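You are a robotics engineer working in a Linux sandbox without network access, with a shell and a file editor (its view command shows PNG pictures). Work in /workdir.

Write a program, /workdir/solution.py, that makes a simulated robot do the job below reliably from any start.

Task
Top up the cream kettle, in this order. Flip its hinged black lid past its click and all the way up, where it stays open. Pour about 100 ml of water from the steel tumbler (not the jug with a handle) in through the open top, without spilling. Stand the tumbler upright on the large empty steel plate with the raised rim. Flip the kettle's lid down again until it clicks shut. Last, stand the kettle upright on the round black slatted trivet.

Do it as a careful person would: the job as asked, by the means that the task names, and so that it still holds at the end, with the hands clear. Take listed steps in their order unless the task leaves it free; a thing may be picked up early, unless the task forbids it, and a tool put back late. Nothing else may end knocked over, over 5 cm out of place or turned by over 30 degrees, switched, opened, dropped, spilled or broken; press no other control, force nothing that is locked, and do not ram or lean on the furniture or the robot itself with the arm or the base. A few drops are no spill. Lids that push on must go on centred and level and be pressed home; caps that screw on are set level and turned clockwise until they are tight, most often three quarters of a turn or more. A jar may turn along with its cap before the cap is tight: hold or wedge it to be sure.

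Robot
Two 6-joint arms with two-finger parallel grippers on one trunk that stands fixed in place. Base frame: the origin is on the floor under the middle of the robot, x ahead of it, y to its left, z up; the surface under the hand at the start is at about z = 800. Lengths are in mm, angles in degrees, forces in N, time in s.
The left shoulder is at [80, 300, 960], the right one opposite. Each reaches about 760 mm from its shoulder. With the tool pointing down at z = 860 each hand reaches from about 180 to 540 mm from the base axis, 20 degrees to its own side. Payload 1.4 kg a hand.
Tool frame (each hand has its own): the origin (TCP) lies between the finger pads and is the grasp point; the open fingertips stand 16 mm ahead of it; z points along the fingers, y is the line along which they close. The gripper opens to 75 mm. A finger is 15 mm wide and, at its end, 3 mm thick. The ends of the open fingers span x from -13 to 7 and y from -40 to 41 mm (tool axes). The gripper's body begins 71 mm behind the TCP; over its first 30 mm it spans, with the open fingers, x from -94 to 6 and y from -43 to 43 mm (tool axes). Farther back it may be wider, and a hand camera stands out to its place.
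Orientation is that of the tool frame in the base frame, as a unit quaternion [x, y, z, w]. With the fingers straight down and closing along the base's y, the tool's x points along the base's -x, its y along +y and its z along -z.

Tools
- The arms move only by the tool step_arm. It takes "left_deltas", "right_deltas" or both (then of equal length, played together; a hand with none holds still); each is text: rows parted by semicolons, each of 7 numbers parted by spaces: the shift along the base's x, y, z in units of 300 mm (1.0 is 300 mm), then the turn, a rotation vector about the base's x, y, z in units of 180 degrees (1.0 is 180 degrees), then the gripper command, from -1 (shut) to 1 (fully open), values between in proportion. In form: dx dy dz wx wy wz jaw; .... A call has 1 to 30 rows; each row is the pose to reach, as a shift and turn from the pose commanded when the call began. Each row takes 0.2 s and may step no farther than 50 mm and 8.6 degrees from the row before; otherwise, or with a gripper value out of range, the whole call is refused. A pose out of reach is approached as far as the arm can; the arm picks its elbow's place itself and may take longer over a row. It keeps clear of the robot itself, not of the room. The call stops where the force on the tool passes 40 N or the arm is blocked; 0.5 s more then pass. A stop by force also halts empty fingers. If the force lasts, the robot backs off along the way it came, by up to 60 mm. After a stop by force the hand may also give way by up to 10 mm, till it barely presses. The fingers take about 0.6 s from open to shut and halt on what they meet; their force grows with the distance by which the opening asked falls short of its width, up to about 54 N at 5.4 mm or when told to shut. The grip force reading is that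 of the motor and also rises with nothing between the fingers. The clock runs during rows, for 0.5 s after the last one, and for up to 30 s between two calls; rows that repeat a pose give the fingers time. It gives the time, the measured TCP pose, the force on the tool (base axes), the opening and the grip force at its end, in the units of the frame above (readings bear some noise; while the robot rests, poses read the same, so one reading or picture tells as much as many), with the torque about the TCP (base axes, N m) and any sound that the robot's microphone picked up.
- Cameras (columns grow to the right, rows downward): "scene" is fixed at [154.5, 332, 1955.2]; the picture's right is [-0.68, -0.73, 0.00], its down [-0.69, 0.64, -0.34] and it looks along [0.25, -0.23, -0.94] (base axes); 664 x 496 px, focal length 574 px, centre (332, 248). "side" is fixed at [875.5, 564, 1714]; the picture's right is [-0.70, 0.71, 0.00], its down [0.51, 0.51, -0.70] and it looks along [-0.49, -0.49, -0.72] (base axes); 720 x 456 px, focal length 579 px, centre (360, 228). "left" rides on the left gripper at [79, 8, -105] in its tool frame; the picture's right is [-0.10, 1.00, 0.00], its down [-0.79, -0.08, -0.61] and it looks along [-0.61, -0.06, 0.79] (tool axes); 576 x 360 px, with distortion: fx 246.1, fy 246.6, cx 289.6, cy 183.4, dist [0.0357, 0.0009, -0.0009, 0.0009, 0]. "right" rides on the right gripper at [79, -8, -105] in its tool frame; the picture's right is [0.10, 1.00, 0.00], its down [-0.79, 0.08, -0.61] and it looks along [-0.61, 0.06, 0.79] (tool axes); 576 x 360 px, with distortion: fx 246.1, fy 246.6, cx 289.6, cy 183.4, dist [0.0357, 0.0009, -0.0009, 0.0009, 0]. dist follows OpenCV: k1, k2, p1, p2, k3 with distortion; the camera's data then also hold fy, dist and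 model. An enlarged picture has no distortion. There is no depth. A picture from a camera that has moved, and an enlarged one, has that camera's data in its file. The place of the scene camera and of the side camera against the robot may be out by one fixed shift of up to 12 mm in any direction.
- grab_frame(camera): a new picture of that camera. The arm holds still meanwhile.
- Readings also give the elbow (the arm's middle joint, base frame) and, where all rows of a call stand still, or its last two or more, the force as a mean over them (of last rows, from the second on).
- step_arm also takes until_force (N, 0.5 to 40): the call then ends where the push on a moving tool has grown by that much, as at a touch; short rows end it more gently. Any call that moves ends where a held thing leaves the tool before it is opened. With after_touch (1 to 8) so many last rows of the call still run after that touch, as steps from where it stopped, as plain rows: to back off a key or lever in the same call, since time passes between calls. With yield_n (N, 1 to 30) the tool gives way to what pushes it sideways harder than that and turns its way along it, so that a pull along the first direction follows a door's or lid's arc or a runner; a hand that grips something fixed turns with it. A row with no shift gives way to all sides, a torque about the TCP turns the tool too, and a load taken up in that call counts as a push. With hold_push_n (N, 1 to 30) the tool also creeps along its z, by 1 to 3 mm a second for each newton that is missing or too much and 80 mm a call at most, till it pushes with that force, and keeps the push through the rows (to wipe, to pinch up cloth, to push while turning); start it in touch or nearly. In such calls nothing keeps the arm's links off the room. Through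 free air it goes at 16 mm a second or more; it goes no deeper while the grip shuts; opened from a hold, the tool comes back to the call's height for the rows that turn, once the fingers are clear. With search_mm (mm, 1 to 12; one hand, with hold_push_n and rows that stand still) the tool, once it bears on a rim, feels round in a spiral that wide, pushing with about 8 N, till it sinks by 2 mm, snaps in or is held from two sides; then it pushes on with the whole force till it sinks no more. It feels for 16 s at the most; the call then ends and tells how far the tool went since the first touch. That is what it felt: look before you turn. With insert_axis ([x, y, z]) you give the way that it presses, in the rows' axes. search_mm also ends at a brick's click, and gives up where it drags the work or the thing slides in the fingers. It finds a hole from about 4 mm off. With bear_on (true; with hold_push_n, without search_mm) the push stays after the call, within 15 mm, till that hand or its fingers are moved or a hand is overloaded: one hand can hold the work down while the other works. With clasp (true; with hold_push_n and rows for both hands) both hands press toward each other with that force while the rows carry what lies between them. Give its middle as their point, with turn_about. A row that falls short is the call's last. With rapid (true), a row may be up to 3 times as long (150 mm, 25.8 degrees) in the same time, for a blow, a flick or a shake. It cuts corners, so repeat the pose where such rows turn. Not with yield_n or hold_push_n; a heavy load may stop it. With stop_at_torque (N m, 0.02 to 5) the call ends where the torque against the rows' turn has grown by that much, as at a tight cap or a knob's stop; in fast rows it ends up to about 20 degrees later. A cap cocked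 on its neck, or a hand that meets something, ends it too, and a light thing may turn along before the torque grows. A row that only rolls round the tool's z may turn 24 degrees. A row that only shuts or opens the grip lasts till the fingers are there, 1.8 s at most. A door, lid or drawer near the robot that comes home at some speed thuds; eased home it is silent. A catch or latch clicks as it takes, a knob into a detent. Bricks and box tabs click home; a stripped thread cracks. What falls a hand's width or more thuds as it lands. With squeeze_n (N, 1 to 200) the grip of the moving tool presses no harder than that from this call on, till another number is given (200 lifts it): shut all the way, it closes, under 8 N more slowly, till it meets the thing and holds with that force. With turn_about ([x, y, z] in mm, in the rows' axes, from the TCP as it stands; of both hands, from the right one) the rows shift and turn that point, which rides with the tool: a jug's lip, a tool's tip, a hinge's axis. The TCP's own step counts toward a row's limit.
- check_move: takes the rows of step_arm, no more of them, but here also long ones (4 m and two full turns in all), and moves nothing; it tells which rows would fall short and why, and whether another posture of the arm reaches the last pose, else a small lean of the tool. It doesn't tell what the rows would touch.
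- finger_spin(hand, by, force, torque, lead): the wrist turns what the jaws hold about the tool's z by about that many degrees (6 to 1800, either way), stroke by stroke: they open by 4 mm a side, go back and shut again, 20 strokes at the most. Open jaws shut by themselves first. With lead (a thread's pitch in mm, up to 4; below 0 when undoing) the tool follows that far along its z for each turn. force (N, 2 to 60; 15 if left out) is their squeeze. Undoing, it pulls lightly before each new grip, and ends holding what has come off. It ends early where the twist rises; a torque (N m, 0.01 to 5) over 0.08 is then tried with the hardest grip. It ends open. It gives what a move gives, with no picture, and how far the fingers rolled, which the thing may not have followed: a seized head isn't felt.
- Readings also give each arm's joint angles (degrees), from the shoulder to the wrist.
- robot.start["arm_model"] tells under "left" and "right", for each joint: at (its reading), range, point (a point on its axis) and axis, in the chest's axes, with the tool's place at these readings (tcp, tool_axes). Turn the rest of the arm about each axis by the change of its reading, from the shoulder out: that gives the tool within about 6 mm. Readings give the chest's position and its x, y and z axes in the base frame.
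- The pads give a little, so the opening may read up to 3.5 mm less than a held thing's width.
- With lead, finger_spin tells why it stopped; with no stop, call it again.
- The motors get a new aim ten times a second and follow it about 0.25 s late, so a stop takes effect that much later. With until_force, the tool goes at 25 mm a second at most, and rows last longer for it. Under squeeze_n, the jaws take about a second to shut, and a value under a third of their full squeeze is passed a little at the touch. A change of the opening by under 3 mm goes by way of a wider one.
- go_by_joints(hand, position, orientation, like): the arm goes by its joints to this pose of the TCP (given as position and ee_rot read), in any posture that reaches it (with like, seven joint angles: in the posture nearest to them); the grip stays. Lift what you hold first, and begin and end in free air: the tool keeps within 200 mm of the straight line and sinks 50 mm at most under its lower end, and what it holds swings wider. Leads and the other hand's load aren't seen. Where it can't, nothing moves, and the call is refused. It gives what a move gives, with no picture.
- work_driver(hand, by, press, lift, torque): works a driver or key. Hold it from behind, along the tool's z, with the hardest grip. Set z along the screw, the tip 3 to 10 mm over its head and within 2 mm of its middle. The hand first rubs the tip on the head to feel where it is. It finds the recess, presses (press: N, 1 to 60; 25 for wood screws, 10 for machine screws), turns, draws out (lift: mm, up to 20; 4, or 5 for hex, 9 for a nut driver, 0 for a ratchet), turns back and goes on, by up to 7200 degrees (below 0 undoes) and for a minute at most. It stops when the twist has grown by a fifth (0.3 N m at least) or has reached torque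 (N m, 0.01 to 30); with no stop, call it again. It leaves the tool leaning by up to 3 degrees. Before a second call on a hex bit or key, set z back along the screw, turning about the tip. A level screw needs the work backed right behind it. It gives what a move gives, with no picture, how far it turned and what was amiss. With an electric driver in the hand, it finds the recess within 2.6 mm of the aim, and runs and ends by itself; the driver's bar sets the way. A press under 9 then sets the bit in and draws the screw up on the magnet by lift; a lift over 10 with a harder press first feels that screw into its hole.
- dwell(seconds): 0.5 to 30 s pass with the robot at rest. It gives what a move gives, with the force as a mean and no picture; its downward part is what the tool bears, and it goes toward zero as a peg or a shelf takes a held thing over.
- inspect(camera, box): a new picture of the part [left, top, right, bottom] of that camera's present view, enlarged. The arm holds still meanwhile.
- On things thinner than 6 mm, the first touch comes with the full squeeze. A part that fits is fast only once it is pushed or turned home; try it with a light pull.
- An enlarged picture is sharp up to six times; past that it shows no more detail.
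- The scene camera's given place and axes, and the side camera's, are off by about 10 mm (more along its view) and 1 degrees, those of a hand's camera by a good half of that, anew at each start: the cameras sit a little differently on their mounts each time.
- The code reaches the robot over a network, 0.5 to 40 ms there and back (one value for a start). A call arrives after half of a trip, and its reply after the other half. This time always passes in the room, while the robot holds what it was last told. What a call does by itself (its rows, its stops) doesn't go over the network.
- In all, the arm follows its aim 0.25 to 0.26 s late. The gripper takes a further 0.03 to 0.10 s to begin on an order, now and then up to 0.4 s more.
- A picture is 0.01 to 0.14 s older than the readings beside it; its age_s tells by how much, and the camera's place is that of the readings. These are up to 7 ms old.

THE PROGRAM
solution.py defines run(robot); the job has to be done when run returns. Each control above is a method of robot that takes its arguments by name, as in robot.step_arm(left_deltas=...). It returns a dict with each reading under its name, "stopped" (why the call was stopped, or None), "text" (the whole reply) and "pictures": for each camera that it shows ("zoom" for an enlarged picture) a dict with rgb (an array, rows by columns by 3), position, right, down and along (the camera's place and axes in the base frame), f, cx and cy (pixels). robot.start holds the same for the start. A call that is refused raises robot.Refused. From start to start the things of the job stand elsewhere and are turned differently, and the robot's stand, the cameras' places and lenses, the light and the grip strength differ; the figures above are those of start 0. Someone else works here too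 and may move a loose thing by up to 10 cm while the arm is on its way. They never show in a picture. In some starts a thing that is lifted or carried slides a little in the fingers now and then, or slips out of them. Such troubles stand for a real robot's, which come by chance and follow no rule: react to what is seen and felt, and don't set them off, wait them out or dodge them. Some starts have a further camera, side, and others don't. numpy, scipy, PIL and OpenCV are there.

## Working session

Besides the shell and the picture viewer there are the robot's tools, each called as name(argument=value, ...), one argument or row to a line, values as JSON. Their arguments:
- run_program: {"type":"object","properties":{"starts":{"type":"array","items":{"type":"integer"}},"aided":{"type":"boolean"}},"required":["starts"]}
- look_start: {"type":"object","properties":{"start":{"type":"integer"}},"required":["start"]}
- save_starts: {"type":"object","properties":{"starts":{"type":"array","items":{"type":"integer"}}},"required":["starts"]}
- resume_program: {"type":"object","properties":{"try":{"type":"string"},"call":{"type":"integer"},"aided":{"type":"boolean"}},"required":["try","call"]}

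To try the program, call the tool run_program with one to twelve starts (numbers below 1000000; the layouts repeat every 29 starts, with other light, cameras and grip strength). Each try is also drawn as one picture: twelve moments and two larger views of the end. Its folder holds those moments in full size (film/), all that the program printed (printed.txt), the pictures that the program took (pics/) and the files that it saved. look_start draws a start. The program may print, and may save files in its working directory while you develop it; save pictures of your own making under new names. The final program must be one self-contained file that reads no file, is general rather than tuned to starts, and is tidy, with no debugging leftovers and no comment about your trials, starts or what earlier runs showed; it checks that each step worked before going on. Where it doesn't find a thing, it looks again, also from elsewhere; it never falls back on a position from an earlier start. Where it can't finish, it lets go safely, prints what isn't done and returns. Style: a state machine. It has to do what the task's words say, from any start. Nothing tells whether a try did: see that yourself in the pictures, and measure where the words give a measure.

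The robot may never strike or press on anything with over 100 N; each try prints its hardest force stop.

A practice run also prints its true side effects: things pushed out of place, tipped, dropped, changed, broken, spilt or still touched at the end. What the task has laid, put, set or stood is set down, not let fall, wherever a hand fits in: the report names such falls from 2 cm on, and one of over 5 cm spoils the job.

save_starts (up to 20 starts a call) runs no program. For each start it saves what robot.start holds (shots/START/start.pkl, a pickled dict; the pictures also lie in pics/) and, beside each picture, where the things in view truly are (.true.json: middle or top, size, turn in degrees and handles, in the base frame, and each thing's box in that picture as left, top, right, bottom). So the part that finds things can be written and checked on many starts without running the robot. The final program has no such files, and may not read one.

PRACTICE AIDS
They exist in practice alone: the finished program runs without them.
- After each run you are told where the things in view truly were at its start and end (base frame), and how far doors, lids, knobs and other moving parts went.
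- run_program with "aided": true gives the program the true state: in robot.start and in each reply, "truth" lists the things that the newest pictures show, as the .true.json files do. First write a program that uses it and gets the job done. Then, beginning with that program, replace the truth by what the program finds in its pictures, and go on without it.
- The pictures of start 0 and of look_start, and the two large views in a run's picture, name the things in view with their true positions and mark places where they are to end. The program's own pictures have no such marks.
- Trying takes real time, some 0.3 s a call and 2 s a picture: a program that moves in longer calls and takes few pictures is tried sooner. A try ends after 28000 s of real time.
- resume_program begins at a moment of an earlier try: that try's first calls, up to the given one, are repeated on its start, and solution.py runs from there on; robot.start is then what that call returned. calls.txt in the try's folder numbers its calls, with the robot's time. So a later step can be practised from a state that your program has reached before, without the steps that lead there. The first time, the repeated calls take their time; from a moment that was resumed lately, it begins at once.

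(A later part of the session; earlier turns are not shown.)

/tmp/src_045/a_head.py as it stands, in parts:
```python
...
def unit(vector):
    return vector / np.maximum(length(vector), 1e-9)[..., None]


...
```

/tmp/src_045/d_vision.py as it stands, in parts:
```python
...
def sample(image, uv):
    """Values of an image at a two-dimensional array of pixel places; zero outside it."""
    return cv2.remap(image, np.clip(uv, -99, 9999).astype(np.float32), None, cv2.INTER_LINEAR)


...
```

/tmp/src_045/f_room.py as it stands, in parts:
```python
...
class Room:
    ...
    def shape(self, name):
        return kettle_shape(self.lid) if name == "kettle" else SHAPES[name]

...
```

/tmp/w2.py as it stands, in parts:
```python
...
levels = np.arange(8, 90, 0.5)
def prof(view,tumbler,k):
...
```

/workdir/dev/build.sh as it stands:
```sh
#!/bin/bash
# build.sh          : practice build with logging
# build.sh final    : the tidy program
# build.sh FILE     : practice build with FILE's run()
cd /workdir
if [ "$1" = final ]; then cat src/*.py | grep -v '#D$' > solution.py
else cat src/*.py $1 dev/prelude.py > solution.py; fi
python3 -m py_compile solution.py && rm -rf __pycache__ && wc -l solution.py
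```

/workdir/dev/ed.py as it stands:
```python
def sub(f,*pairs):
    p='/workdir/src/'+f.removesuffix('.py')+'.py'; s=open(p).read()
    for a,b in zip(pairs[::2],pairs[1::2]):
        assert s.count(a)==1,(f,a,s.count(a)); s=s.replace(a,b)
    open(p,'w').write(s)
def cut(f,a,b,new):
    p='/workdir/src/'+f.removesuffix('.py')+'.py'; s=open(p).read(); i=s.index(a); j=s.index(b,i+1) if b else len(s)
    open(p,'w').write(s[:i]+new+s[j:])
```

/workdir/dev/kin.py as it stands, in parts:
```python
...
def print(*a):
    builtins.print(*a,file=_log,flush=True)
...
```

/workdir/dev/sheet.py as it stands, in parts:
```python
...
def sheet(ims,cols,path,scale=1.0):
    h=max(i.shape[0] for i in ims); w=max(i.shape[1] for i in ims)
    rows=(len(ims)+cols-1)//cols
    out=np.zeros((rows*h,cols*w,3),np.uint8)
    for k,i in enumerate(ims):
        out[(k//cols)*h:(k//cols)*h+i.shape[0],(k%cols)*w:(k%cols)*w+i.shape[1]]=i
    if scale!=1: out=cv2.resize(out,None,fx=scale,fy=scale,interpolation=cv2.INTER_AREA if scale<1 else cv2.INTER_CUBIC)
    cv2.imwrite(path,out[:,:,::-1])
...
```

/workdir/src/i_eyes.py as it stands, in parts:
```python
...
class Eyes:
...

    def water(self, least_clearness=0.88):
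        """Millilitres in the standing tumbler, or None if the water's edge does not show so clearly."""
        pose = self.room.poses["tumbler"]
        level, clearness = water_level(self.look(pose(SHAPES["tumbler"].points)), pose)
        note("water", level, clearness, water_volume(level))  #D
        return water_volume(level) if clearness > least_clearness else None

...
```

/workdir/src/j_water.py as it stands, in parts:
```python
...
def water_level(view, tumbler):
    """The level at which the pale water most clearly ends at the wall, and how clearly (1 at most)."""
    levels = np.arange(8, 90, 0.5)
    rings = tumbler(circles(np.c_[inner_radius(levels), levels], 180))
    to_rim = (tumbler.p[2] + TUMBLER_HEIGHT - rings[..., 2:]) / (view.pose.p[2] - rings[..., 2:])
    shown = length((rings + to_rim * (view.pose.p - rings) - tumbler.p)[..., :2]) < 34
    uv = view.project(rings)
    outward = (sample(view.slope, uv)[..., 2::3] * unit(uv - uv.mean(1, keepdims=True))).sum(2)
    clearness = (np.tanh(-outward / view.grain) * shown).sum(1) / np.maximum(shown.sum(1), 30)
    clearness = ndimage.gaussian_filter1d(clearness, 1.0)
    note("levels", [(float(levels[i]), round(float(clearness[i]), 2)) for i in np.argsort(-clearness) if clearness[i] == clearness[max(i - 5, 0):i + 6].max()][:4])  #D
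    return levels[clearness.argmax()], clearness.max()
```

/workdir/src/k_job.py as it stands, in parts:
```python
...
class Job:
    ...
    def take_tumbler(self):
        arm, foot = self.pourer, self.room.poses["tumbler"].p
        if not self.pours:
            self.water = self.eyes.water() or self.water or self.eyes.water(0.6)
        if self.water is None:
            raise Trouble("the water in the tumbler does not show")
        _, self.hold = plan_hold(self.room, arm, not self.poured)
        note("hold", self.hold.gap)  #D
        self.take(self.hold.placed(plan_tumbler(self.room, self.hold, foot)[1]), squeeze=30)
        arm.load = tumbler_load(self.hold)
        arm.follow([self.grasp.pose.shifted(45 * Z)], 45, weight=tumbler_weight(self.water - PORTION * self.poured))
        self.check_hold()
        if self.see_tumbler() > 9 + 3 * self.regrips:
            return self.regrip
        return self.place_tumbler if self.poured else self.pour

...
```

```bash
cd /workdir/dev; sed -i '/^for k in (0,0.5/,$d' /tmp/w2.py; cat >> /tmp/w2.py <<'E'
ims=[]
for o,v,p in V:
    row=[]
    for k in (0,0.6,0.75):
        c=prof(v,p,k); i=c.argmax(); m=np.abs(levels-levels[i])>5; j=np.where(m,c,-9).argmax()
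        row.append((levels[i],round(c[i],2),levels[j],round(c[j],2)))
    r=row[-1]
    if r[1]<0.68 or r[1]-r[3]<0.2 or (o[2] and r[0]>38) or (not o[2] and not 63<=r[0]<=67):
        print(len(ims),o[0],o[1],o[2],[tuple(map(float,x)) for x in row],round(v.grain,2)); h,w=v.rgb.shape[:2]; ims.append(v.rgb[:, (w-h)//2:(w+h)//2][60:-60,60:-60])
sheet(ims,6,'/tmp/a.png',0.75)
E
./py /tmp/w2.py
```

```text
0 023_start24 54 0 [(65.0, 0.75, 45.0, 0.57), (65.0, 0.6, 89.5, 0.38), (64.5, 0.53, 89.5, 0.43)] 0.13
1 023_start24 87 1 [(25.5, 0.69, 20.0, 0.45), (25.5, 0.51, 20.0, 0.3), (25.5, 0.4, 31.0, 0.26)] 0.12
2 024_start0 106 1 [(71.5, 0.87, 66.0, 0.72), (72.0, 0.62, 66.5, 0.36), (72.0, 0.41, 34.5, 0.37)] 0.14
3 024_start1 292 1 [(65.0, 0.99, 24.0, 0.54), (64.5, 0.97, 21.5, 0.24), (64.5, 0.95, 21.5, 0.15)] 0.12
4 026_start26 74 0 [(61.0, 1.0, 31.0, 0.75), (61.5, 0.98, 67.0, 0.54), (61.5, 0.96, 67.0, 0.58)] 0.13
5 026_start4 72 0 [(64.5, 0.71, 46.5, 0.48), (64.5, 0.66, 45.5, 0.21), (64.5, 0.62, 70.0, 0.13)] 0.15
6 028_start4 72 0 [(64.5, 0.71, 46.5, 0.48), (64.5, 0.66, 46.0, 0.21), (64.5, 0.62, 70.0, 0.13)] 0.15
7 035_start8 132 1 [(65.0, 0.95, 12.0, 0.76), (65.0, 0.93, 12.0, 0.57), (65.0, 0.9, 12.0, 0.42)] 0.15
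8 036_start61 73 0 [(68.0, 0.82, 13.0, 0.52), (68.0, 0.76, 13.0, 0.37), (68.0, 0.72, 13.0, 0.27)] 0.12
9 036_start65 84 1 [(68.5, 0.6, 28.0, 0.57), (28.5, 0.58, 68.5, 0.37), (28.5, 0.58, 23.0, 0.3)] 0.1
10 036_start70 90 0 [(68.0, 0.95, 15.5, 0.52), (68.0, 0.92, 15.0, 0.35), (68.0, 0.89, 15.5, 0.23)] 0.12
11 037_start61 91 0 [(68.0, 0.91, 27.0, 0.53), (68.0, 0.85, 13.0, 0.36), (68.0, 0.81, 13.0, 0.27)] 0.12
12 037_start61 126 1 [(65.5, 0.8, 60.0, 0.53), (32.0, 0.59, 66.5, 0.53), (32.0, 0.6, 67.0, 0.38)] 0.11
13 042_start97 188 1 [(38.5, 0.91, 44.0, 0.86), (37.5, 0.82, 43.0, 0.72), (37.0, 0.76, 42.5, 0.64)] 0.16
14 045_start207 76 0 [(62.5, 1.0, 25.5, 0.48), (62.0, 0.99, 56.5, 0.45), (62.0, 0.98, 56.5, 0.45)] 0.13
15 045_start212 96 0 [(68.0, 0.95, 14.0, 0.68), (67.5, 0.91, 14.0, 0.6), (67.5, 0.88, 14.0, 0.51)] 0.13
16 045_start214 76 0 [(67.0, 0.87, 34.5, 0.67), (67.5, 0.82, 36.5, 0.31), (67.5, 0.78, 73.0, 0.33)] 0.13
17 045_start217 116 0 [(70.0, 0.92, 15.0, 0.42), (70.0, 0.86, 15.5, 0.29), (70.0, 0.8, 15.5, 0.2)] 0.13
18 045_start217 154 1 [(61.5, 0.77, 28.0, 0.53), (28.0, 0.56, 62.0, 0.44), (28.5, 0.58, 62.0, 0.29)] 0.13
```

View /tmp/a.png

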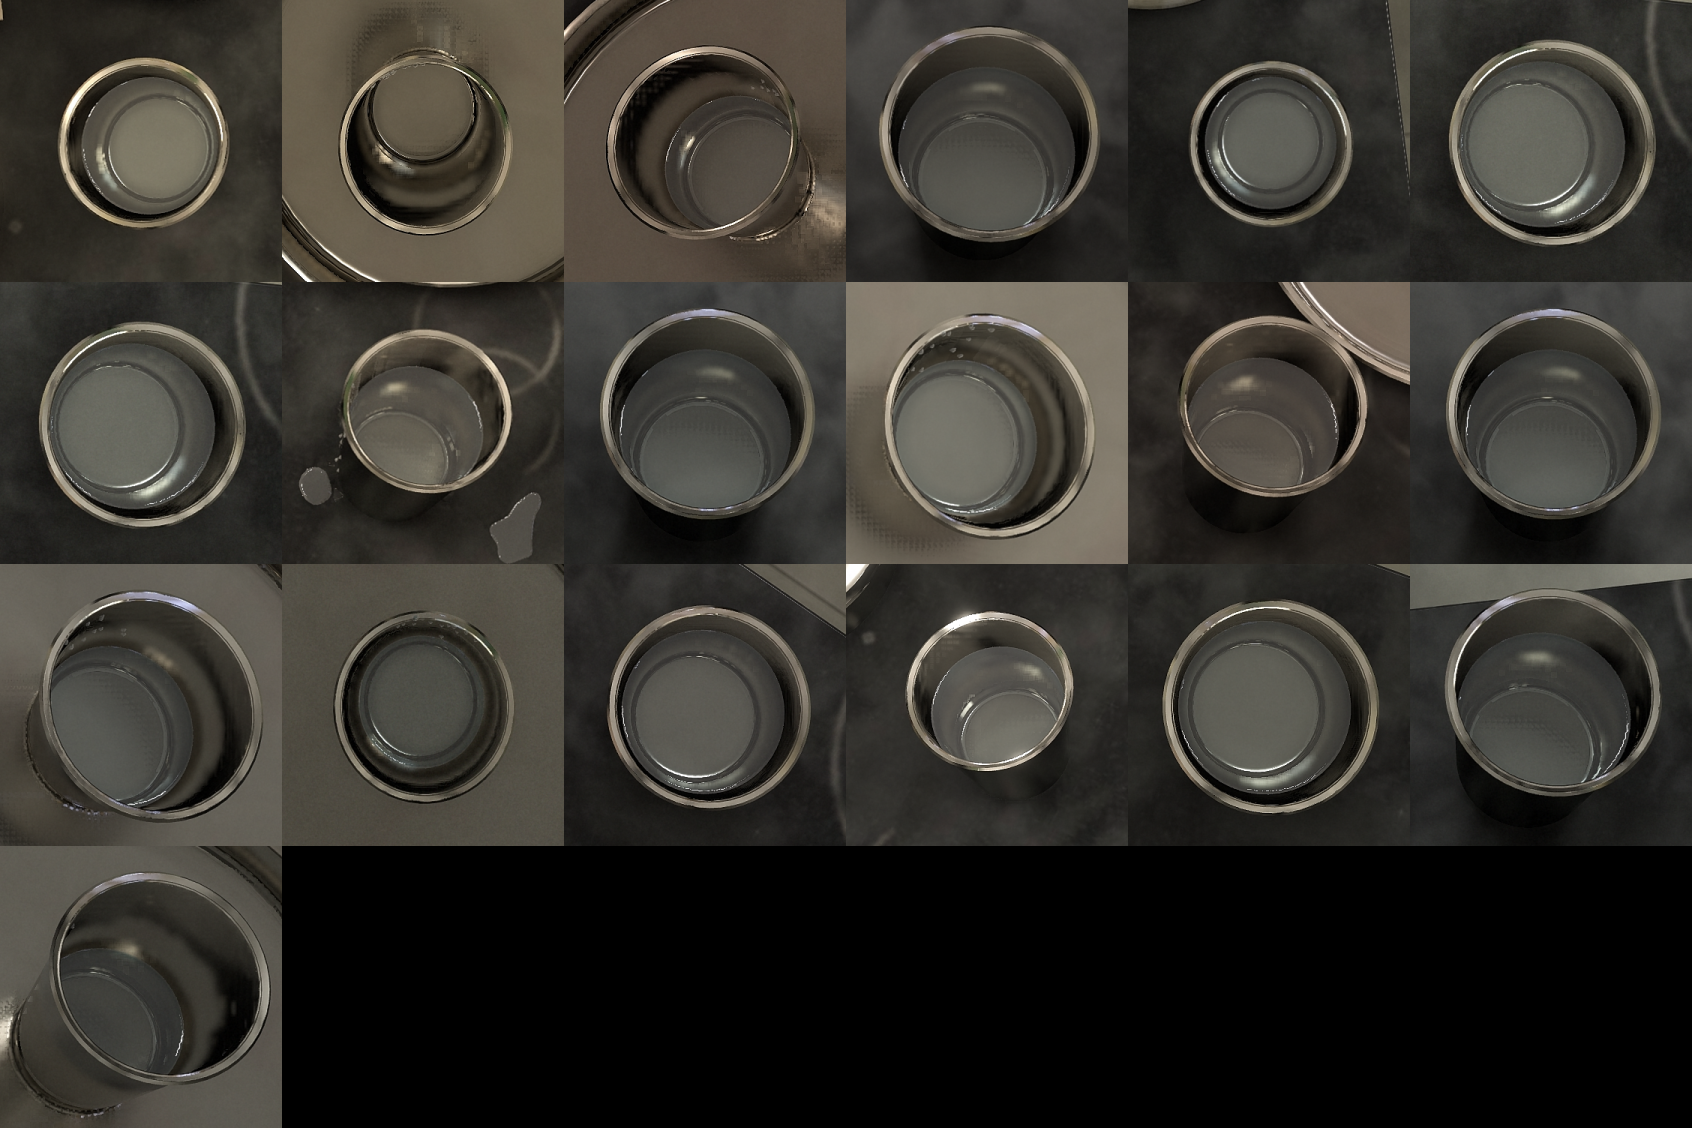

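```bash
cd /workdir/dev; ./py - <<'E'
from ed import *
sub('j_water','''    """The level at which the pale water most clearly ends at the wall, and how clearly (1 at most)."""''',
'''    """The level at which the water most clearly ends at the wall, and how clearly (1 at most).

    The water is bluer than the steel, which tells its edge from reflections.
    """''',
'''    outward = (sample(view.slope, uv)[..., 2::3] * unit(uv - uv.mean(1, keepdims=True))).sum(2)
''','''    slope = sample(view.slope, uv)
    outward = ((slope[..., 2::3] - 0.75 * slope[..., 0::3]) * unit(uv - uv.mean(1, keepdims=True))).sum(2)
''')
sub('i_eyes','least_clearness=0.88','least_clearness=0.65')
sub('k_job','self.eyes.water(0.6)','self.eyes.water(0.45)')
E
./build.sh; nproc; for s in 203 206 207 210 212 214 216 217 218 219 220 221; do echo $s; done | xargs -P 6 -I{} sh -c './py again.py 045_start{} > /tmp/ag_{}.txt 2>&1'; for s in 203 206 207 210 212 214 216 217 218 219 220 221; do echo "## $s $(tr '\n' ' ' < /tmp/ag_$s.txt | cut -c1-100)"; grep -h levels /tmp/again/045_start$s/log.txt; done
```

```text
2091 solution.py
2
Still running in the background as job /tmp/bash_jobs.1000/c92df3491201 (pid 12242).
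```

```bash
cat /tmp/bash_jobs.1000/c92df3491201/stdout; ps aux | grep again | head; for s in 203 206 207 210 212 214 216 217 218 219 220 221; do echo "## $s $(tr '\n' ' ' < /tmp/ag_$s.txt | cut -c1-100)"; grep -h levels /tmp/again/045_start$s/log.txt; done
```

```text
2091 solution.py
2
agent    12252  0.0  0.0   3660  2396 ?        S    02:22   0:00 xargs -P 6 -I{} sh -c ./py again.py 045_start{} > /tmp/ag_{}.txt 2>&1
agent    12255  0.0  0.1   5260  4164 ?        S    02:22   0:00 sh -c ./py again.py 045_start207 > /tmp/ag_207.txt 2>&1
agent    12259  0.0  0.1   5260  4208 ?        S    02:22   0:00 sh -c ./py again.py 045_start212 > /tmp/ag_212.txt 2>&1
agent    12278  0.0  0.1   5260  4172 ?        S    02:31   0:00 sh -c ./py again.py 045_start216 > /tmp/ag_216.txt 2>&1
agent    12315  0.0  0.1   5260  4188 ?        S    02:33   0:00 sh -c ./py again.py 045_start217 > /tmp/ag_217.txt 2>&1
agent    12331  0.0  0.1   5260  4236 ?        S    02:34   0:00 sh -c ./py again.py 045_start218 > /tmp/ag_218.txt 2>&1
## 203 About 97 ml have been poured. The kettle is topped up and stands on the trivet; the tumbler stands o
[77 191s] levels [(64.5, 0.94), (50.0, 0.26), (8.0, 0.06), (89.5, 0.02)]
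[115 261s] levels [(31.0, 0.95), (72.0, 0.45), (89.5, -0.0), (8.0, -0.17)]
## 206 About 102 ml have been poured. The kettle is topped up and stands on the trivet; the tumbler stands 
[96 250s] levels [(64.5, 0.96), (9.0, 0.35), (28.5, 0.21), (89.5, 0.03)]
[134 322s] levels [(29.0, 0.94), (61.0, 0.33), (17.0, 0.06), (11.0, 0.03)]
## 207 
## 210 About 101 ml have been poured. The kettle is topped up and stands on the trivet; the tumbler stands 
[56 130s] levels [(65.0, 0.95), (9.5, 0.2), (21.5, 0.14), (89.0, 0.01)]
[94 199s] levels [(30.0, 0.95), (68.5, 0.49), (40.0, 0.11), (85.0, -0.05)]
## 212 
## 214 About 103 ml have been poured. The kettle is topped up and stands on the trivet; the tumbler stands 
[76 188s] levels [(64.0, 0.98), (32.0, 0.21), (81.5, 0.03), (8.0, -0.07)]
[114 258s] levels [(28.0, 0.97), (68.5, 0.41), (18.0, 0.14), (81.0, 0.0)]
## 216 
## 217 
## 218 
## 219 
## 220 
## 221 bash: /tmp/ag_220.txt: No such file or directory
grep: /tmp/again/045_start220/log.txt: No such file or directory
bash: /tmp/ag_221.txt: No such file or directory
grep: /tmp/again/045_start221/log.txt: No such file or directory
```

```bash
cd /workdir; cat src/a_head.py src/e_arm.py src/f_room.py; cat dev/prelude.py
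```

```text
"""Top up the kettle: open its lid, pour from the tumbler, put the tumbler on the plate,
shut the lid and stand the kettle on the trivet.

Things are found by fitting the outlines of their shapes to edges in the pictures. Moves are
planned on the arm's joints against those shapes. Lengths are in mm, angles in degrees.
"""
import copy
from dataclasses import dataclass, replace
from itertools import product

import cv2
import numpy as np
from scipy import ndimage
from scipy.optimize import least_squares
from scipy.spatial import cKDTree
from scipy.spatial.transform import Rotation

X, Y, Z = np.eye(3)
COUNTER = 800.0


class Trouble(Exception):
    """A step did not work out."""


class OutOfReach(Trouble):
    """No arm has room for a step as things stand."""


# ---------------------------------------------------------------- geometry

def rot(vector):
    return Rotation.from_rotvec(np.asarray(vector, float), degrees=True).as_matrix()


def turn_of(matrix):
    return Rotation.from_matrix(matrix).as_rotvec(degrees=True)


def heading(angle):
    return np.array([np.cos(np.radians(angle)), np.sin(np.radians(angle)), 0.0])


def bearing(vector):
    return np.degrees(np.arctan2(vector[1], vector[0]))


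def wrap(angle):
    return (angle + 180.0) % 360.0 - 180.0


def length(vector):
    return np.linalg.norm(vector, axis=-1)


def unit(vector):
    return vector / np.maximum(length(vector), 1e-9)[..., None]


class Pose:
    """A rigid placement; calling it carries points from its own frame to the outer one."""

    def __init__(self, p=(0.0, 0.0, 0.0), R=np.eye(3)):
        self.p, self.R = np.array(p, float), R

    def __call__(self, points):
        return np.asarray(points, float) @ self.R.T + self.p

    def __matmul__(self, other):
        return Pose(self(other.p), self.R @ other.R)

    def inverse(self):
        return Pose(-self.p @ self.R, self.R.T)

    def shifted(self, shift):
        return Pose(self.p + shift, self.R)

    def turned(self, turn, about=None):
        about = self.p if about is None else about
        R = rot(turn)
        return Pose(about + R @ (self.p - about), R @ self.R)

    def nudged(self, change):
        return self.shifted(change[:3]).turned(change[3:6])

    def toward(self, other, share):
        return Pose(self.p + share * (other.p - self.p),
                    rot(share * turn_of(other.R @ self.R.T)) @ self.R)

    @property
    def yaw(self):
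        return bearing(self.R[:, 0])

    @property
    def tilt(self):
        return np.degrees(np.arccos(np.clip(self.R[2, 2], -1.0, 1.0)))


def standing(x, y, yaw=0.0, z=COUNTER):
    return Pose((x, y, z), rot(yaw * Z))


def slid(pose, change):
    """A standing pose after a shift along x and y and a turn about z."""
    return pose.shifted((change[0], change[1], 0.0)).turned(change[2] * Z)


def grid(half, step):
    """Level shifts that fill a square."""
    ticks = np.arange(-half, half + step / 2, step)
    return np.array([(x, y, 0.0) for x in ticks for y in ticks])


# ---------------------------------------------------------------- arms

JOINT_RANGE = np.array([(-140, 140), (-88, 118), (25, 175), (-88, 88), (-88, 88), (-118, 118)], float)
STIFFNESS = np.radians([80e3, 80e3, 80e3, 10e3, 10e3, 10e3])    # N mm to the degree
FRICTION = np.array([0.12, 0.25, 0.35, 0.32, 0.17, 0.17])       # degrees by which a joint trails
LOAD_FRICTION = 0.06
FINGER_CLOUD = cloud(skin(finger_shape()), 9)


def tool(azimuth, pitch, roll=0.0):
    """Axes of a hand that points along an azimuth and so far below level."""
    return rot(azimuth * Z) @ rot((90 + pitch) * Y) @ rot(roll * Z)


def backed(pose, distance):
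    return pose.shifted(-distance * pose.R[:, 2])


def span(a, b):
    """Length of a move, with a turn counted as the way that a point 300 mm out goes."""
    return max(length(b.p - a.p), 5.3 * length(turn_of(b.R @ a.R.T)))


def steps_between(a, b, longest):
    count = int(span(a, b) / longest) + 1
    return [a.toward(b, (k + 1) / count) for k in range(count)]


def string_of_balls(a, b, radius, count):
    return np.insert(np.linspace(a, b, count), 3, radius, 1)


@dataclass
class Load:
    """What a hand holds: its pose and its centre of mass in the tool frame, and the gap it leaves."""
    name: str
    pose: Pose
    centre: np.ndarray
    gap: float
    weight: float = 0.0


class Arm:
    """One arm. Its poses are true ones: readings corrected by joint offsets and a small shift."""

    def __init__(self, robot, name):
        self.robot, self.name = robot, name
        self.side = 1.0 if name == "left" else -1.0
        self.base = np.array([60.0, 300.0 * self.side, 960.0])
        self.park = Pose((245.0, 300.0 * self.side, 1080.0), tool(0, 40))
        self.error = self.offsets = np.zeros(9)
        self.lean = np.zeros(6)
        self.load = None
        self.mount = None
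        self.jaw = 75.0
        self.read(robot.start)
        self.first_reading = self.reading
        self.aim = self.reading         # where the hand is meant to be
        self.command = self.reading     # the order for that, from which the next rows count
        self.sent = self.reading        # what the robot has been told in all, corrections included

    def holding(self, load):
        """This arm as it would be with a load, for planning."""
        other = copy.copy(self)
        other.load, other.gap = load, load.gap
        return other

    def read(self, reply):
        self.reading = Pose(reply[self.name + "_position"],
                            Rotation.from_quat(reply[self.name + "_ee_rot"]).as_matrix())
        self.q = self.solve(self.reading)
        self.gap = reply[self.name + "_finger_gap"]

    def solve(self, pose):
        wrist = pose.p - 166.3 * pose.R[:, 2] - 44 * pose.R[:, 0] - self.base
        swing = np.arctan2(wrist[1], wrist[0])
        c, s = np.cos(swing), np.sin(swing)
        R = np.array([[c, s, 0], [-s, c, 0], [0, 0, 1]]) @ pose.R
        pitch = np.arctan2(-R[2, 2], R[0, 2]) + np.pi / 2
        out, up = np.hypot(wrist[0], wrist[1]) - 20 - 74 * np.sin(pitch), wrist[2] - 74 * np.cos(pitch)
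        bend = np.arccos(np.clip((out ** 2 + up ** 2 - 264 ** 2 - 252.2 ** 2) / (2 * 264 * 252.2), -1, 1))
        shoulder = np.arctan2(out, up) - np.arctan2(252.2 * np.sin(bend), 264 + 252.2 * np.cos(bend))
        elbow = bend + np.radians(13.76)
        return np.degrees([swing, shoulder, elbow, pitch - shoulder - elbow,
                           -np.arcsin(np.clip(R[1, 2], -1, 1)), np.arctan2(R[1, 0], R[1, 1])])

    def chain(self, q):
        """Places and axes of the joints, and the pose of the tool."""
        out, across = heading(q[0]), heading(q[0] + 90)
        pitches = np.radians([q[1], q[1] + q[2] - 13.76, q[1] + q[2] + q[3]])[:, None]
        links = np.sin(pitches) * out + np.cos(pitches) * Z
        places = np.cumsum([self.base, 20 * out, 264 * links[0], 252.2 * links[1], 74 * links[2], 0 * Z], 0)
        wrist = np.array([np.cross(across, links[2]), across, links[2]]).T
        R = wrist @ rot(q[4] * X) @ rot(q[5] * Z)
        axes = np.array([Z, across, across, across, wrist[:, 0], R[:, 2]])
        return places, axes, Pose(places[5] + 166.3 * R[:, 2] + 44 * R[:, 0], R)

    def true_pose(self, q, error):
        return self.chain(q + error[:6])[2].shifted(error[6:])

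    @property
    def pose(self):
        return self.true_pose(self.q, self.error)

    def joints(self, pose):
        return self.solve(pose.shifted(-self.error[6:])) - self.error[:6]

    def sag(self, q, weight):
        """How far the joints give under the load."""
        if not weight:
            return np.zeros(6)
        places, axes, hand = self.chain(q)
        return weight * np.cross(axes, hand(self.load.centre) - places)[:, 2] / STIFFNESS

    def margin(self, pose):
        """Degrees left to the nearest joint limit."""
        q = self.joints(pose)
        ends = np.array([q, q + self.sag(q, self.load.weight if self.load else 0)])
        return min((ends - JOINT_RANGE[:, 0]).min(), (JOINT_RANGE[:, 1] - ends).min())

    def reachable(self, pose):
        """A pose, turned about the vertical by as little as brings it within the joints' range."""
        turned = (pose.turned(angle * Z) for angle in sorted(range(-24, 25, 3), key=abs))
        return next((other for other in turned if self.margin(other) > 1), pose)

    def balls(self, pose):
        """Balls that wrap the arm, the gripper's body and the camera, without the fingers."""
        places, axes, _ = self.chain(self.solve(pose))
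        return np.vstack([
            string_of_balls(places[1], places[2], 45, 7), string_of_balls(places[2], places[3], 40, 8),
            string_of_balls(places[3], places[4], 40, 3),
            string_of_balls(places[4], places[4] - 60 * axes[4], 42, 3),
            string_of_balls(places[4], pose((-44, 0, -105)), 40, 3),
            string_of_balls(pose((-72, -35, -80)), pose((-16, -35, -80)), 26, 3),
            string_of_balls(pose((-72, 35, -80)), pose((-16, 35, -80)), 26, 3),
            string_of_balls(pose((5, 0, -125)), pose((65, 8 * self.side, -112)), 12, 5),
            [[*pose((84, 8 * self.side, -112)), 22]]])

    def order_for(self, q, weight):
        """The pose to command so that the soft joints come to rest at q."""
        sag = self.sag(q, weight)
        ahead = q + sag + self.lean * (FRICTION + LOAD_FRICTION * np.abs(sag))
        return self.chain(np.clip(ahead, JOINT_RANGE[:, 0] + 0.5, JOINT_RANGE[:, 1] - 0.5))[2]

    def follow(self, poses, speed=140.0, weight=None, touching=False):
        """Go smoothly through poses. Gives the sounds heard.

        In free air a move begins from where the hand is, so that errors do not add up. In touch
        it begins from the last aim, so that forces do not add up.
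        """
        borne = self.load.weight if self.load else 0.0
        weight = borne if weight is None else weight
        if not touching:
            self.aim, self.command = self.pose, self.order_for(self.q, borne)
        way = sum(span(a, b) for a, b in zip([self.aim, *poses], poses))
        orders = self.leg(poses, int(max(way / (0.2 * speed), abs(weight - borne))) + 2, weight)
        return self.send(orders + orders[-1:])

    def leg(self, poses, rows, weight):
        """Orders that lead the aim through poses in so many rows, while the weight borne changes evenly."""
        borne = self.load.weight if self.load else 0.0
        poses = [self.aim, *poses]
        marks = np.cumsum([0.0] + [span(a, b) + 1e-6 for a, b in zip(poses, poses[1:])])
        q = self.joints(self.aim)
        orders = [self.order_for(q, borne)]
        for time in np.arange(1, rows + 1) / rows:
            place = np.interp(marks[-1] * time ** 2 * (3 - 2 * time), marks, range(len(poses)))
            k = min(int(place), len(poses) - 2)
            before, q = q, self.joints(poses[k].toward(poses[k + 1], place - k))
            self.lean = np.clip(self.lean + (q - before) / 0.15, -1, 1)
            orders += steps_between(orders[-1], self.order_for(q, borne + time * (weight - borne)), 44)
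        self.aim = poses[-1]
        if self.load:
            self.load.weight = weight
        return orders[1:]

    def send(self, orders, **options):
        heard = ""
        for first in range(0, len(orders), 30):
            part = orders[first:first + 30]
            rows = [(*(pose.p - self.command.p) / 300, *turn_of(pose.R @ self.command.R.T) / 180,
                     self.jaw / 37.5 - 1) for pose in part]
            text = ";".join(" ".join(f"{value:.6f}" for value in row) for row in rows)
            reply = self.robot.step_arm(**{self.name + "_deltas": text}, **options)
            self.read(reply)
            self.sent = self.sent.nudged(np.array(rows[-1][:6]) * np.repeat((300, 180), 3))
            self.command = part[-1]
            heard += str(reply.get("heard", ""))
            note_move(self, reply)  #D
            if reply["stopped"]:
                self.aim, self.command, self.sent = self.pose, self.reading, self.reading
                raise Trouble(f"the {self.name} arm was stopped: {reply['stopped']}")
        return heard

    def settle(self, pose, within=2.0, tries=3):
        """Correct the hand's pose in free air till it is near enough."""
        for _ in range(tries):
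            if length(self.pose.p - pose.p) < within and span(self.pose, pose) < 2.5 * within:
                return
            self.follow([pose], speed=50)

    def creep(self, start, goal, shares=(0.4, 0.75, 1.0), speed=50.0):
        """Go along a line in legs, each of which makes up for the error of the one before."""
        for share in shares:
            self.follow([start.toward(goal, share)], speed)

    def relax(self):
        """Stop pushing, pulling and bearing: command the pose in which the hand is."""
        self.command, self.lean = self.sent, np.zeros(6)
        self.send(steps_between(self.sent, self.reading, 12))
        self.aim = self.true_pose(self.solve(self.command), self.error)
        if self.load:
            self.load.weight = 0.0

    def set_jaw(self, gap, squeeze=200):
        self.jaw = gap
        self.send([self.command] * 3, squeeze_n=squeeze)


# ---------------------------------------------------------------- what is where

TREES = {name: cKDTree(cloud(shape, 5)) for name, shape in {**SHAPES, "lid": LID}.items()}
CARRIED = {"tumbler": cloud(SHAPES["tumbler"], 14), "kettle": cloud(SHAPES["kettle"], 24)}
JUTTING = cloud(HANDLE + SWITCH, 10)
BASES = {"tumbler": ("plate", PLATE_FLOOR), "kettle": ("trivet", TRIVET_TOP)}


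class Room:
    """The known places of the things, and the free space that they leave to the arms."""

    def __init__(self, arms):
        self.arms = arms
        self.poses = {}
        self.lid = 0.0

    def imagined(self, kettle=None, lid=None):
        """This room with the kettle or its lid elsewhere, for planning."""
        other = copy.copy(self)
        other.poses = {**self.poses, "kettle": kettle or self.poses["kettle"]}
        other.lid = self.lid if lid is None else lid
        return other

    def shape(self, name):
        return kettle_shape(self.lid) if name == "kettle" else SHAPES[name]

    def placed(self, name):
        for arm in self.arms:
            if arm.load and arm.load.name == name:
                return self.shape(name).placed(arm.pose @ arm.load.pose)
        return self.shape(name).placed(self.poses[name])

    def resting(self, name, pose):
        """A thing's pose, set upright on what lies under it."""
        base, height = BASES.get(name, (None, 0.0))
        on_base = base in self.poses and length((pose.p - self.poses[base].p)[:2]) < 75
        return standing(pose.p[0], pose.p[1], pose.yaw, COUNTER + height * on_base)

    def apart(self, name, other):
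        return length((self.poses[name].p - self.poses[other].p)[:2])

    def bears(self, base, within=75.0):
        """Whether the plate or the trivet has its thing standing on it, so near to its middle."""
        return any(base == under and {name, base} <= self.poses.keys() and self.apart(name, base) < within
                   for name, (under, _) in BASES.items())

    def distance(self, name, balls):
        pose = self.poses["kettle"] @ lid_pose(self.lid) if name == "lid" else self.poses[name]
        return (TREES[name].query(pose.inverse()(balls[:, :3]), distance_upper_bound=95)[0] - balls[:, 3]).min()

    def clearance(self, arm, pose, touch=(), gap=None):
        """Free space round an arm and its load; fingers and load may meet what touch names."""
        gap = arm.gap if gap is None else gap
        tips = [(FINGER_CLOUD + gap / 2 * Y) * (1, side, 1) for side in (1, -1)]
        if arm.load:
            tips.append(arm.load.pose(CARRIED[arm.load.name]))
        body = arm.balls(pose)
        whole = np.vstack([body, np.insert(pose(np.vstack(tips)), 3, 0.0, 1)])
        names = [name for name in self.poses if not (arm.load and arm.load.name == name)]
        names += ["lid"] * ("kettle" in names)
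        gaps = [self.distance(name, body if name in touch else whole) for name in names
                if not (name == "tumbler" and name in touch)]
        if "counter" not in touch:
            gaps.append((whole[:, 2] - whole[:, 3]).min() - COUNTER)
        for other in self.arms:
            if other.name != arm.name:
                balls = other.balls(other.pose)
                balls = np.vstack([balls, [*other.pose((-30, 0, -30)), 65]])
                gaps.append((length(whole[:, None, :3] - balls[:, :3]) - whole[:, 3:] - balls[:, 3]).min() - 15)
        return min(min(gaps), 50.0)

    def route(self, arm, goal, start=None):
        """Waypoints to a goal that keep clear of things and keep a load upright."""
        start = start or arm.pose
        ends = [(pose, self.clearance(arm, pose) - 3, min(arm.margin(pose) - 1, 3)) for pose in (start, goal)]
        floor = min(start.p[2], goal.p[2])

        def passable(a, b, wanted):
            poses = steps_between(a, b, 25)
            return (all(arm.margin(pose) > min(end[2] for end in ends) for pose in poses)
                    and all(self.clearance(arm, pose) > min(wanted, *(room + 0.15 * length(pose.p - end.p)
                                                                      for end, room, _ in ends))
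                            for pose in poses[::3] + poses))

        detours = []
        for share, rise, pull, swing in product((0.5, 0.15, 0.85, 0.0, 1.0), (0, 50, 110, 180, 260),
                                                (0, 70, 150, -70), (0, 35, -35)):
            via = start.toward(goal, share)
            via = via.shifted(rise * Z - pull * heading(bearing(via.p - arm.base))).turned(swing * Z)
            detours.append([via, goal])
        if not arm.load:
            joints = np.linspace(arm.solve(start), arm.solve(goal), 7)[1:-1]
            for rise in (0, 60, 130):
                detours.append([arm.chain(q)[2].shifted(rise * Z) for q in joints] + [goal])
            for back, rise in product((0, 60), (0, 60, 150)):
                detours.append([backed(start, back).shifted(rise * Z), arm.park,
                                backed(goal, back).shifted(rise * Z), goal])
        detours = [way for way in detours if min(pose.p[2] for pose in way) >= floor - 1]
        detours.sort(key=lambda way: sum(span(a, b) + length(b.p - a.p) for a, b in zip([start] + way, way)))
        for wanted in (35, 20):
            for way in detours:
                if all(passable(a, b, wanted) for a, b in zip([start] + way, way)):
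                    return way
        raise Trouble(f"the {arm.name} arm has no free way")


import pickle as _pickle, time as _time
np.set_printoptions(precision=1, suppress=True, linewidth=200)
_LOG = open("log.txt", "w")
_STATE = dict(n=0, truth={}, time=0, rec=[])
_NAMES = {"tumbler": "steel tumbler", "plate": "rimmed steel plate"}
def note(*a):
    print(f"[{_STATE['n']} {_STATE['time']:.0f}s]", *[round(float(x), 2) if isinstance(x, (float, np.floating)) else x for x in a], file=_LOG, flush=True)
def note_move(arm, r):
    extra = {k: v for k, v in r.items() if k.split('_', 1)[-1] not in ('position', 'ee_rot', 'force', 'mean force', 'torque', 'finger_gap', 'gripper_force', 'joint angles', 'elbow') and not k.startswith('chest') and 'joints allow' not in k and k not in ('text', 'truth', 'pictures', 'time') and v is not None}
    p = arm.pose
    note("   mv", arm.name[0], p.p, "e", p.p - arm.aim.p, turn_of(p.R @ arm.aim.R.T), "F", np.array(r[arm.name + "_force"]), "gap", arm.gap, "w", arm.load.weight if arm.load else "", *(["!!", extra] if extra else []))
    w = arm.load.weight if arm.load else 0
    _pickle.dump((arm.name, arm.solve(arm.command), arm.q, arm.joints(arm.aim), arm.lean, arm.sag(arm.q, 1.0) if arm.load else np.zeros(6), w), open("moves.pkl", "ab"))
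def _true(name):
    T = _STATE["truth"]
    if _NAMES.get(name, name) not in T: return None
    t = T[_NAMES.get(name, name)]
    if name == "kettle" and "kettle lid" in T:
        l = T["kettle lid"]; yaw = t["yaw"]
        c = np.mean([np.array(p) - q * heading(yaw) for p, q in ((l["pivot"], 60.7), (t["handles"][0], 124.2), (t["centre"], 30.2))], 0)
        if abs(l["now"]) < 0.5 and l.get("handles"):
            K = np.array([[60.7, -0.1, 199.0], [124.2, -0.2, 113.0], [-13.9, -0.1, 222.0], [2.2, 0.5, 199.0], [60.6, 149.7, 199.0], [60.8, -149.9, 199.0]])
            P = np.array([l['pivot'], t['handles'][0], l['handles'][0], l['centre'], np.array(l['pivot']) + 150 * np.array(l['axis']), np.array(l['pivot']) - 150 * np.array(l['axis'])], float)
            c = P.mean(0) - Rotation.align_vectors(P - P.mean(0), K - K.mean(0))[0].as_matrix() @ K.mean(0)
        return np.array([c[0], c[1], t["foot_top_z"][0], yaw, t["tilt"], l["now"]])
    return np.array([*t["centre"][:2], t["foot_top_z"][0], t["yaw"], t["tilt"]])
def note_pose(tag, name, pose, *a):
    note(tag, name, np.array([*pose.p, pose.yaw, pose.tilt]), *a, "TRUE", _true(name))
class _Robot:
    def __init__(s, r):
        s._r = r; s.start = r.start; s.Refused = r.Refused; s._keep("start", {}, r.start)
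    def _keep(s, n, kw, r):
        if r.get("truth"):
            t = r["truth"]; _STATE["truth"].update({x["name"]: x for x in (t["things"] if isinstance(t, dict) else t)})
        _STATE["time"] = r.get("time", _STATE["time"])
        _pickle.dump((_STATE["n"], n, kw, {k: v for k, v in r.items() if k != "pictures"}), open("replies.pkl", "ab"))
    def __getattr__(s, n):
        def f(**kw):
            _STATE["n"] += 1; r = getattr(s._r, n)(**kw); s._keep(n, kw, r); return r
        return f
def note_fit(tag, terms):
    for k, (v, m, c) in enumerate(terms):
        im = (255 * (v.rgb / 255.) ** 0.7).astype(np.uint8)
        for u, w in Outline(v, m, 1000, c).uv: im[int(round(w)), int(round(u))] = (0, 255, 0)
        cv2.imwrite(f"f{_STATE['n']:03d}_{tag}{k}.png", im[:, :, ::-1])
_run = run
def run(robot):
    t = _time.process_time()
    try: _run(_Robot(robot))
    finally: note("END cpu", _time.process_time() - t)
def note_shot(job, tag, arm):
    if not _STATE["truth"]: return
    cam = "side" if "side" in job.eyes.frames else "scene"
    v = job.eyes.picture(cam, job.eyes.frames[cam].pose, arm.pose.p + grid(110, 110))
    cv2.imwrite(f"f{_STATE['n']:03d}_shot_{tag}.png", (255 * (v.rgb / 255.) ** 0.7).astype(np.uint8)[:, :, ::-1])
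```

```bash
cd /workdir; cat src/g_plans.py
```

```text
# ---------------------------------------------------------------- choosing grips

LID_SWING = 92.0        # the soft wrist has to be led past the lid's stop
CARRY_HEIGHT = 48.0
KETTLE_WEIGHT = 15.0    # with the joints' friction under it


@dataclass
class Check:
    """A pose that an arm has to reach, the clearance that is ample there, and what it may touch."""
    room: Room
    arm: Arm
    pose: Pose
    ample: float
    touch: tuple = ()
    gap: float = None

    def margin(self):
        return self.arm.margin(self.pose)

    def clearance(self):
        return self.room.clearance(self.arm, self.pose, self.touch, self.gap)


@dataclass
class Grasp:
    """How an arm takes hold of a thing: from near, opened to gap, it goes to pose and shuts to one of the widths."""
    arm: Arm
    name: str
    near: Pose
    pose: Pose
    gap: float
    widths: tuple

    def placed(self, frame):
        return replace(self, near=frame @ self.near, pose=frame @ self.pose)

    def checks(self, room, ample, touch):
        return [Check(room, self.arm, pose, ample, touch, self.gap) for pose in (self.pose, self.near)]

    def holds(self):
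        return self.widths[0] < self.arm.gap < self.widths[1]


def shortage(value, ample):
    return 100.0 * max(1 - value / ample, 0.0) ** 2


def best_plan(options, what, ample_margin=25.0):
    """Of options (cost, checks, plan) the one with the most room to spare, as (cost, plan)."""
    ranked = [(cost + shortage(min(check.margin() for check in checks), ample_margin), checks, plan)
              for cost, checks, plan in options if all(check.margin() > 3 for check in checks)]
    least, best = np.inf, None
    for cost, checks, plan in sorted(ranked, key=lambda option: option[0]):
        worst = 0.0
        for check in checks:
            if cost + worst >= least:
                break
            lack = shortage(check.clearance(), check.ample)
            worst = max(worst, lack if lack < 60 else np.inf)
        if cost + worst < least:
            least, best = cost + worst, plan
            best_plan.kept = what, least, checks  #D
    if best is None:
        raise OutOfReach(f"no way was found to {what}")
    return least, best


def cost_of(planner, *arguments):
    try:
        return planner(*arguments)[0]
    except OutOfReach:
        return np.inf


def azimuths(arm, point, step=10):
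    """Directions from which an arm may come at a point, each with how far it is from straight."""
    return [(bearing(point - arm.base) + aside, abs(aside)) for aside in range(-80, 81, step)]


def knob_grasp(arm, kettle, azimuth, pitch, angle=0.0):
    """The grasp of the knob at a lid angle; azimuth and pitch are those over the lid."""
    lid = kettle @ lid_pose(angle)
    pose = lid @ Pose(KNOB, tool(azimuth, pitch)) @ Pose((4, 0, -4))
    return Grasp(arm, "kettle", backed(pose, 52).shifted(20 * lid.R[:, 2]), pose, 56.0, (16, 29))


def plan_lid(room, first, last):
    """Grasps of the knob along the lid's swing between two angles. It may swivel between the pads."""
    kettle = room.poses["kettle"]
    angles = np.linspace(first, last, 13)
    rooms = [room.imagined(lid=angle) for angle in angles[::4]]

    def swing(arm, azimuth, pitches, angles):
        return [knob_grasp(arm, kettle, azimuth - kettle.yaw, np.interp(angle, (0, LID_OPEN), pitches), angle)
                for angle in angles]

    def options():
        for arm in room.arms:
            for (azimuth, aside), shut, raised in product(azimuths(arm, kettle.p), (28, 38, 50), (38, 50, 65)):
                way = swing(arm, azimuth, (shut, raised), angles[::4])
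                checks = [check for grasp, trial in zip(way, rooms) for check in grasp.checks(trial, 18, ("lid",))]
                yield 0.05 * aside + 0.3 * abs(shut - 38) + 0.4 * abs(raised - shut), checks, (arm, azimuth, (shut, raised))

    cost, plan = best_plan(options(), "swing the lid")
    return cost, swing(*plan, angles)


def sweep_cost(room, turn):
    """How near the handle and the switch come to other things when the kettle is turned on the spot."""
    kettle, cost = room.poses["kettle"], 0.06 * abs(turn)
    poses = [kettle.turned(angle * Z) for angle in np.linspace(0, turn, int(abs(turn) / 6) + 2)]
    for name, price in (("tumbler", np.inf), ("plate", np.inf), ("trivet", 25.0)):
        gaps = [room.distance(name, np.insert(pose(JUTTING), 3, 0.0, 1)) for pose in poses]
        if min(gaps) < min(12.0, gaps[0] - 2):
            cost += price
    return cost + 8.0 * any(15 < pose.yaw < 60 for pose in poses)


def plan_turn(room, turn):
    """Grasps of the knob that turn the kettle on the spot, by as much of a turn as one stroke gives."""
    kettle = room.poses["kettle"]

    def options():
        fewest = int(abs(turn) / 105) + 1
        for strokes in (fewest, fewest + 1, fewest + 3):
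            rooms = [room.imagined(kettle.turned(angle * Z)) for angle in np.linspace(0, turn / strokes, 5)]
            for arm in room.arms:
                for (azimuth, aside), pitch in product(azimuths(arm, kettle.p, 20), (40, 52)):
                    way = [knob_grasp(arm, trial.poses["kettle"], azimuth - kettle.yaw - turn / strokes / 2, pitch)
                           for trial in rooms]
                    checks = [check for grasp, trial in zip(way, rooms) for check in grasp.checks(trial, 18, ("lid",))]
                    yield 20.0 * (strokes - fewest) + 0.05 * aside + 0.3 * (pitch - 40), checks, way

    return best_plan(options(), "turn the kettle")


def body_grasp(arm):
    """The grasp round the tumbler's body, in the tumbler's frame, whose x points away from the arm.

    The rim is wider than the jaws open. Only the fingers' straight edges fit under it, so the hand
    comes from the side, with its camera on top.
    """
    pose = Pose(R=rot(-75 * arm.side * Z)) @ Pose((4, 0, 53), tool(0, 44, 180))
    return Grasp(arm, "tumbler", pose.shifted(25 * Z - 62 * heading(-75 * arm.side)), pose, 75.0, (55, 73))


def rim_grasp(arm, pitch):
    """The like that pinches the tumbler's wall. It reaches farther, but holds less surely."""
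    height, roll = 104.0 - 0.46 * pitch, 22.0 - 0.25 * pitch
    pose = Pose((1.0, 33.0 * arm.side, height), rot(-roll * arm.side * X) @ tool(0, pitch))
    return Grasp(arm, "tumbler", pose.shifted(50 * Z - 8 * X), pose, 36.0, (3, 15))


def tumbler_load(hold, weight=0.0):
    held = hold.pose.shifted(Z).inverse()
    return Load("tumbler", held, held(38 * Z), np.mean(hold.widths), weight)


def plan_tumbler(room, hold, foot):
    """The frame in which the tumbler is taken from a place with a hold, or set down there."""
    def options():
        for azimuth, aside in azimuths(hold.arm, foot, 8):
            spot = Pose(foot, rot(azimuth * Z))
            checks = hold.placed(spot).checks(room, 20, ("tumbler", "plate", "counter"))
            yield 0.1 * aside + 0.3 * max(abs(azimuth) - 25, 0), checks, spot

    return best_plan(options(), "reach the tumbler's place")


def pouring(kettle, arm, azimuth, direction, rise, forward, tilt):
    """The hand that tilts the tumbler toward a direction, with its lip over the kettle's mouth.

    The lip is raised by rise, and kept off the lid by being so far forward, toward the spout.
    At a small tilt the arm reaches less far, so the lip begins over the mouth's near side.
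    """
    height = MOUTH + rise + np.interp(tilt, (0, 25, 45, 70, 90), (96, 85, 40, 14, 5))
    outward = (kettle.p - arm.base) * (1, 1, 0)
    nearer = np.clip(length(outward) - 530, 0, 55) * np.interp(tilt, (32, 55), (1, 0))
    lip = kettle((-forward, 0, height)) - 15 * heading(direction) - nearer * unit(outward)
    upright = Pose(lip - TUMBLER_HEIGHT * Z - LIP_RADIUS * heading(direction), rot(azimuth * Z))
    return upright.turned(tilt * heading(direction + 90), lip) @ arm.load.pose.inverse()


def plan_pour(room, arm):
    """Azimuth, direction, rise and forward for pouring."""
    kettle = room.poses["kettle"]

    def options():
        for (azimuth, aside), way, rise, forward in product(azimuths(arm, kettle.p), range(90, 171, 10),
                                                            (22, 37), (5, 18)):
            plan = azimuth, azimuth - way * arm.side, rise, forward
            checks = [Check(room, arm, pouring(kettle, arm, *plan, tilt), 27) for tilt in (32, 70, 55, 42)]
            yield 0.05 * aside + 0.1 * abs(way - 140) + 0.4 * (rise - 22) + 0.3 * (forward - 5), checks, plan

    return best_plan(options(), "pour", 16.0)


def plan_hold(room, arm, to_pour=True):
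    """The hold with which an arm takes the tumbler, pours and reaches the plate, as (cost, hold)."""
    least, best = np.inf, None
    for cost, hold in ((0, body_grasp(arm)), (200, rim_grasp(arm, 45)), (235, rim_grasp(arm, 39)), (290, rim_grasp(arm, 33))):
        steps = [(plan_tumbler, room, hold, room.poses[name].p) for name in ("tumbler", "plate")]
        for step in [(plan_pour, room, arm.holding(tumbler_load(hold, 2.4)))] * to_pour + steps:
            if cost < least:
                cost += cost_of(*step)
        if cost < least:
            least, best = cost, hold
    if best is None:
        raise OutOfReach("no way was found to handle the tumbler")
    return least, best


def handle_grasp(arm, pose):
    """The lower finger is a wedge that fills the handle's loop, so it goes in along its middle line."""
    return Grasp(arm, "kettle", (pose @ Pose((-22, 0, -66))).turned(4 * arm.side * Z), pose, 60.0, (19, 33))


def bar_grip(arm, azimuth):
    """A level hand with one pad flat on the handle's sloping top bar and one under it, in the kettle's frame.

    Held anywhere else, the full kettle twists between the pads.
    """
    return Pose(TOP_BAR, tool(-azimuth * arm.side, 0, 94 * arm.side)) @ Pose((-9, 0, 17))


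def kettle_load(held, weight):
    return Load("kettle", held, held(CENTRE_OF_MASS), 25.0, weight)


def raised(spot):
    return Pose((*spot.p[:2], COUNTER + CARRY_HEIGHT), spot.R)


def nose_dip(kettle):
    """How far the kettle is tipped toward its spout, if that is more than a rocking trivet would do."""
    angle = np.degrees(np.arcsin(kettle.R[2, 0]))
    return angle if angle > 6 else 0.0


def dipped(kettle, angle):
    """The kettle tipped toward its spout, about the front of its base."""
    return kettle.turned(-angle * kettle.R[:, 1], kettle(-72 * X))


def plan_carry(room, foot):
    """The grasp that carries the kettle to a place, and the kettle's pose there. The less the arm sags, the better."""
    kettle = room.poses["kettle"]
    upright = room.resting("kettle", kettle)

    def sag(arm, pose):
        q = arm.joints(pose)
        return length(arm.true_pose(q + arm.sag(q, KETTLE_WEIGHT), arm.error).p - pose.p)

    def options():
        for arm, azimuth, turn in product(room.arms, (112, 118, 124), range(-30, 31, 5)):
            grip = bar_grip(arm, azimuth)
            spot = Pose(foot, upright.R).turned((bearing(foot - arm.base) - bearing(kettle.p - arm.base) + turn) * Z)
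            take, leave = handle_grasp(arm, kettle @ grip), handle_grasp(arm, spot @ grip)
            laden = arm.holding(kettle_load(grip.inverse(), KETTLE_WEIGHT))
            checks = (take.checks(room, 12, ("kettle", "lid")) + leave.checks(room.imagined(spot), 12, ("kettle", "lid"))
                      + [Check(room, laden, raised(upright).toward(raised(spot), share) @ grip, 15) for share in (0, 0.5, 1)])
            yield 0.5 * (sag(laden, take.pose) + sag(laden, leave.pose)) + 0.7 * abs(azimuth - 118), checks, (take, spot)

    return best_plan(options(), "carry the kettle", 14.0)


def work_cost(room, arm):
    """How tight it is to work the lid, and for an arm to take the tumbler and pour."""
    try:
        return plan_hold(room.imagined(lid=LID_OPEN), arm)[0] + plan_lid(room, 0, LID_SWING)[0]
    except OutOfReach:
        return np.inf


def best_turn(room, cost, step):
    """The turn of the kettle on the spot that gives the least cost(room), as (cost, turn)."""
    kettle, best = room.poses["kettle"], (cost(room), 0)
    if kettle.tilt > UPRIGHT and best[0] < np.inf:
        return best
    for turn in range(step, 360, step):
        price, turn = min((20.0 + sweep_cost(room, way), way) for way in (turn, turn - 360))
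        if price < best[0]:
            best = min(best, (price + cost(room.imagined(kettle.turned(turn * Z))), turn), key=lambda way: way[0])
    return best


def better_place(room, arm):
    """A free place for the kettle, a little nearer to an arm, where the work is least tight, as (cost, place)."""
    kettle = room.poses["kettle"]
    front = min(pose.p[0] for name, pose in room.poses.items() if name != "tumbler")
    places = []
    for back, aside in product((0, 40, 80), (0, 40, 80)):
        foot = np.array([max(kettle.p[0] - back, front), kettle.p[1] + aside * arm.side, COUNTER])
        trial = room.imagined(Pose(foot, kettle.R))
        if all(trial.apart("kettle", name) > least for name, least in (("tumbler", 135), ("plate", 230), ("trivet", 200))):
            yaws = range(-120, 121, 30)
            places.append((min(work_cost(trial.imagined(standing(*foot[:2], yaw)), arm) for yaw in yaws), *foot))
    least, *foot = min(places, default=(np.inf,))
    return least, np.array(foot)
```

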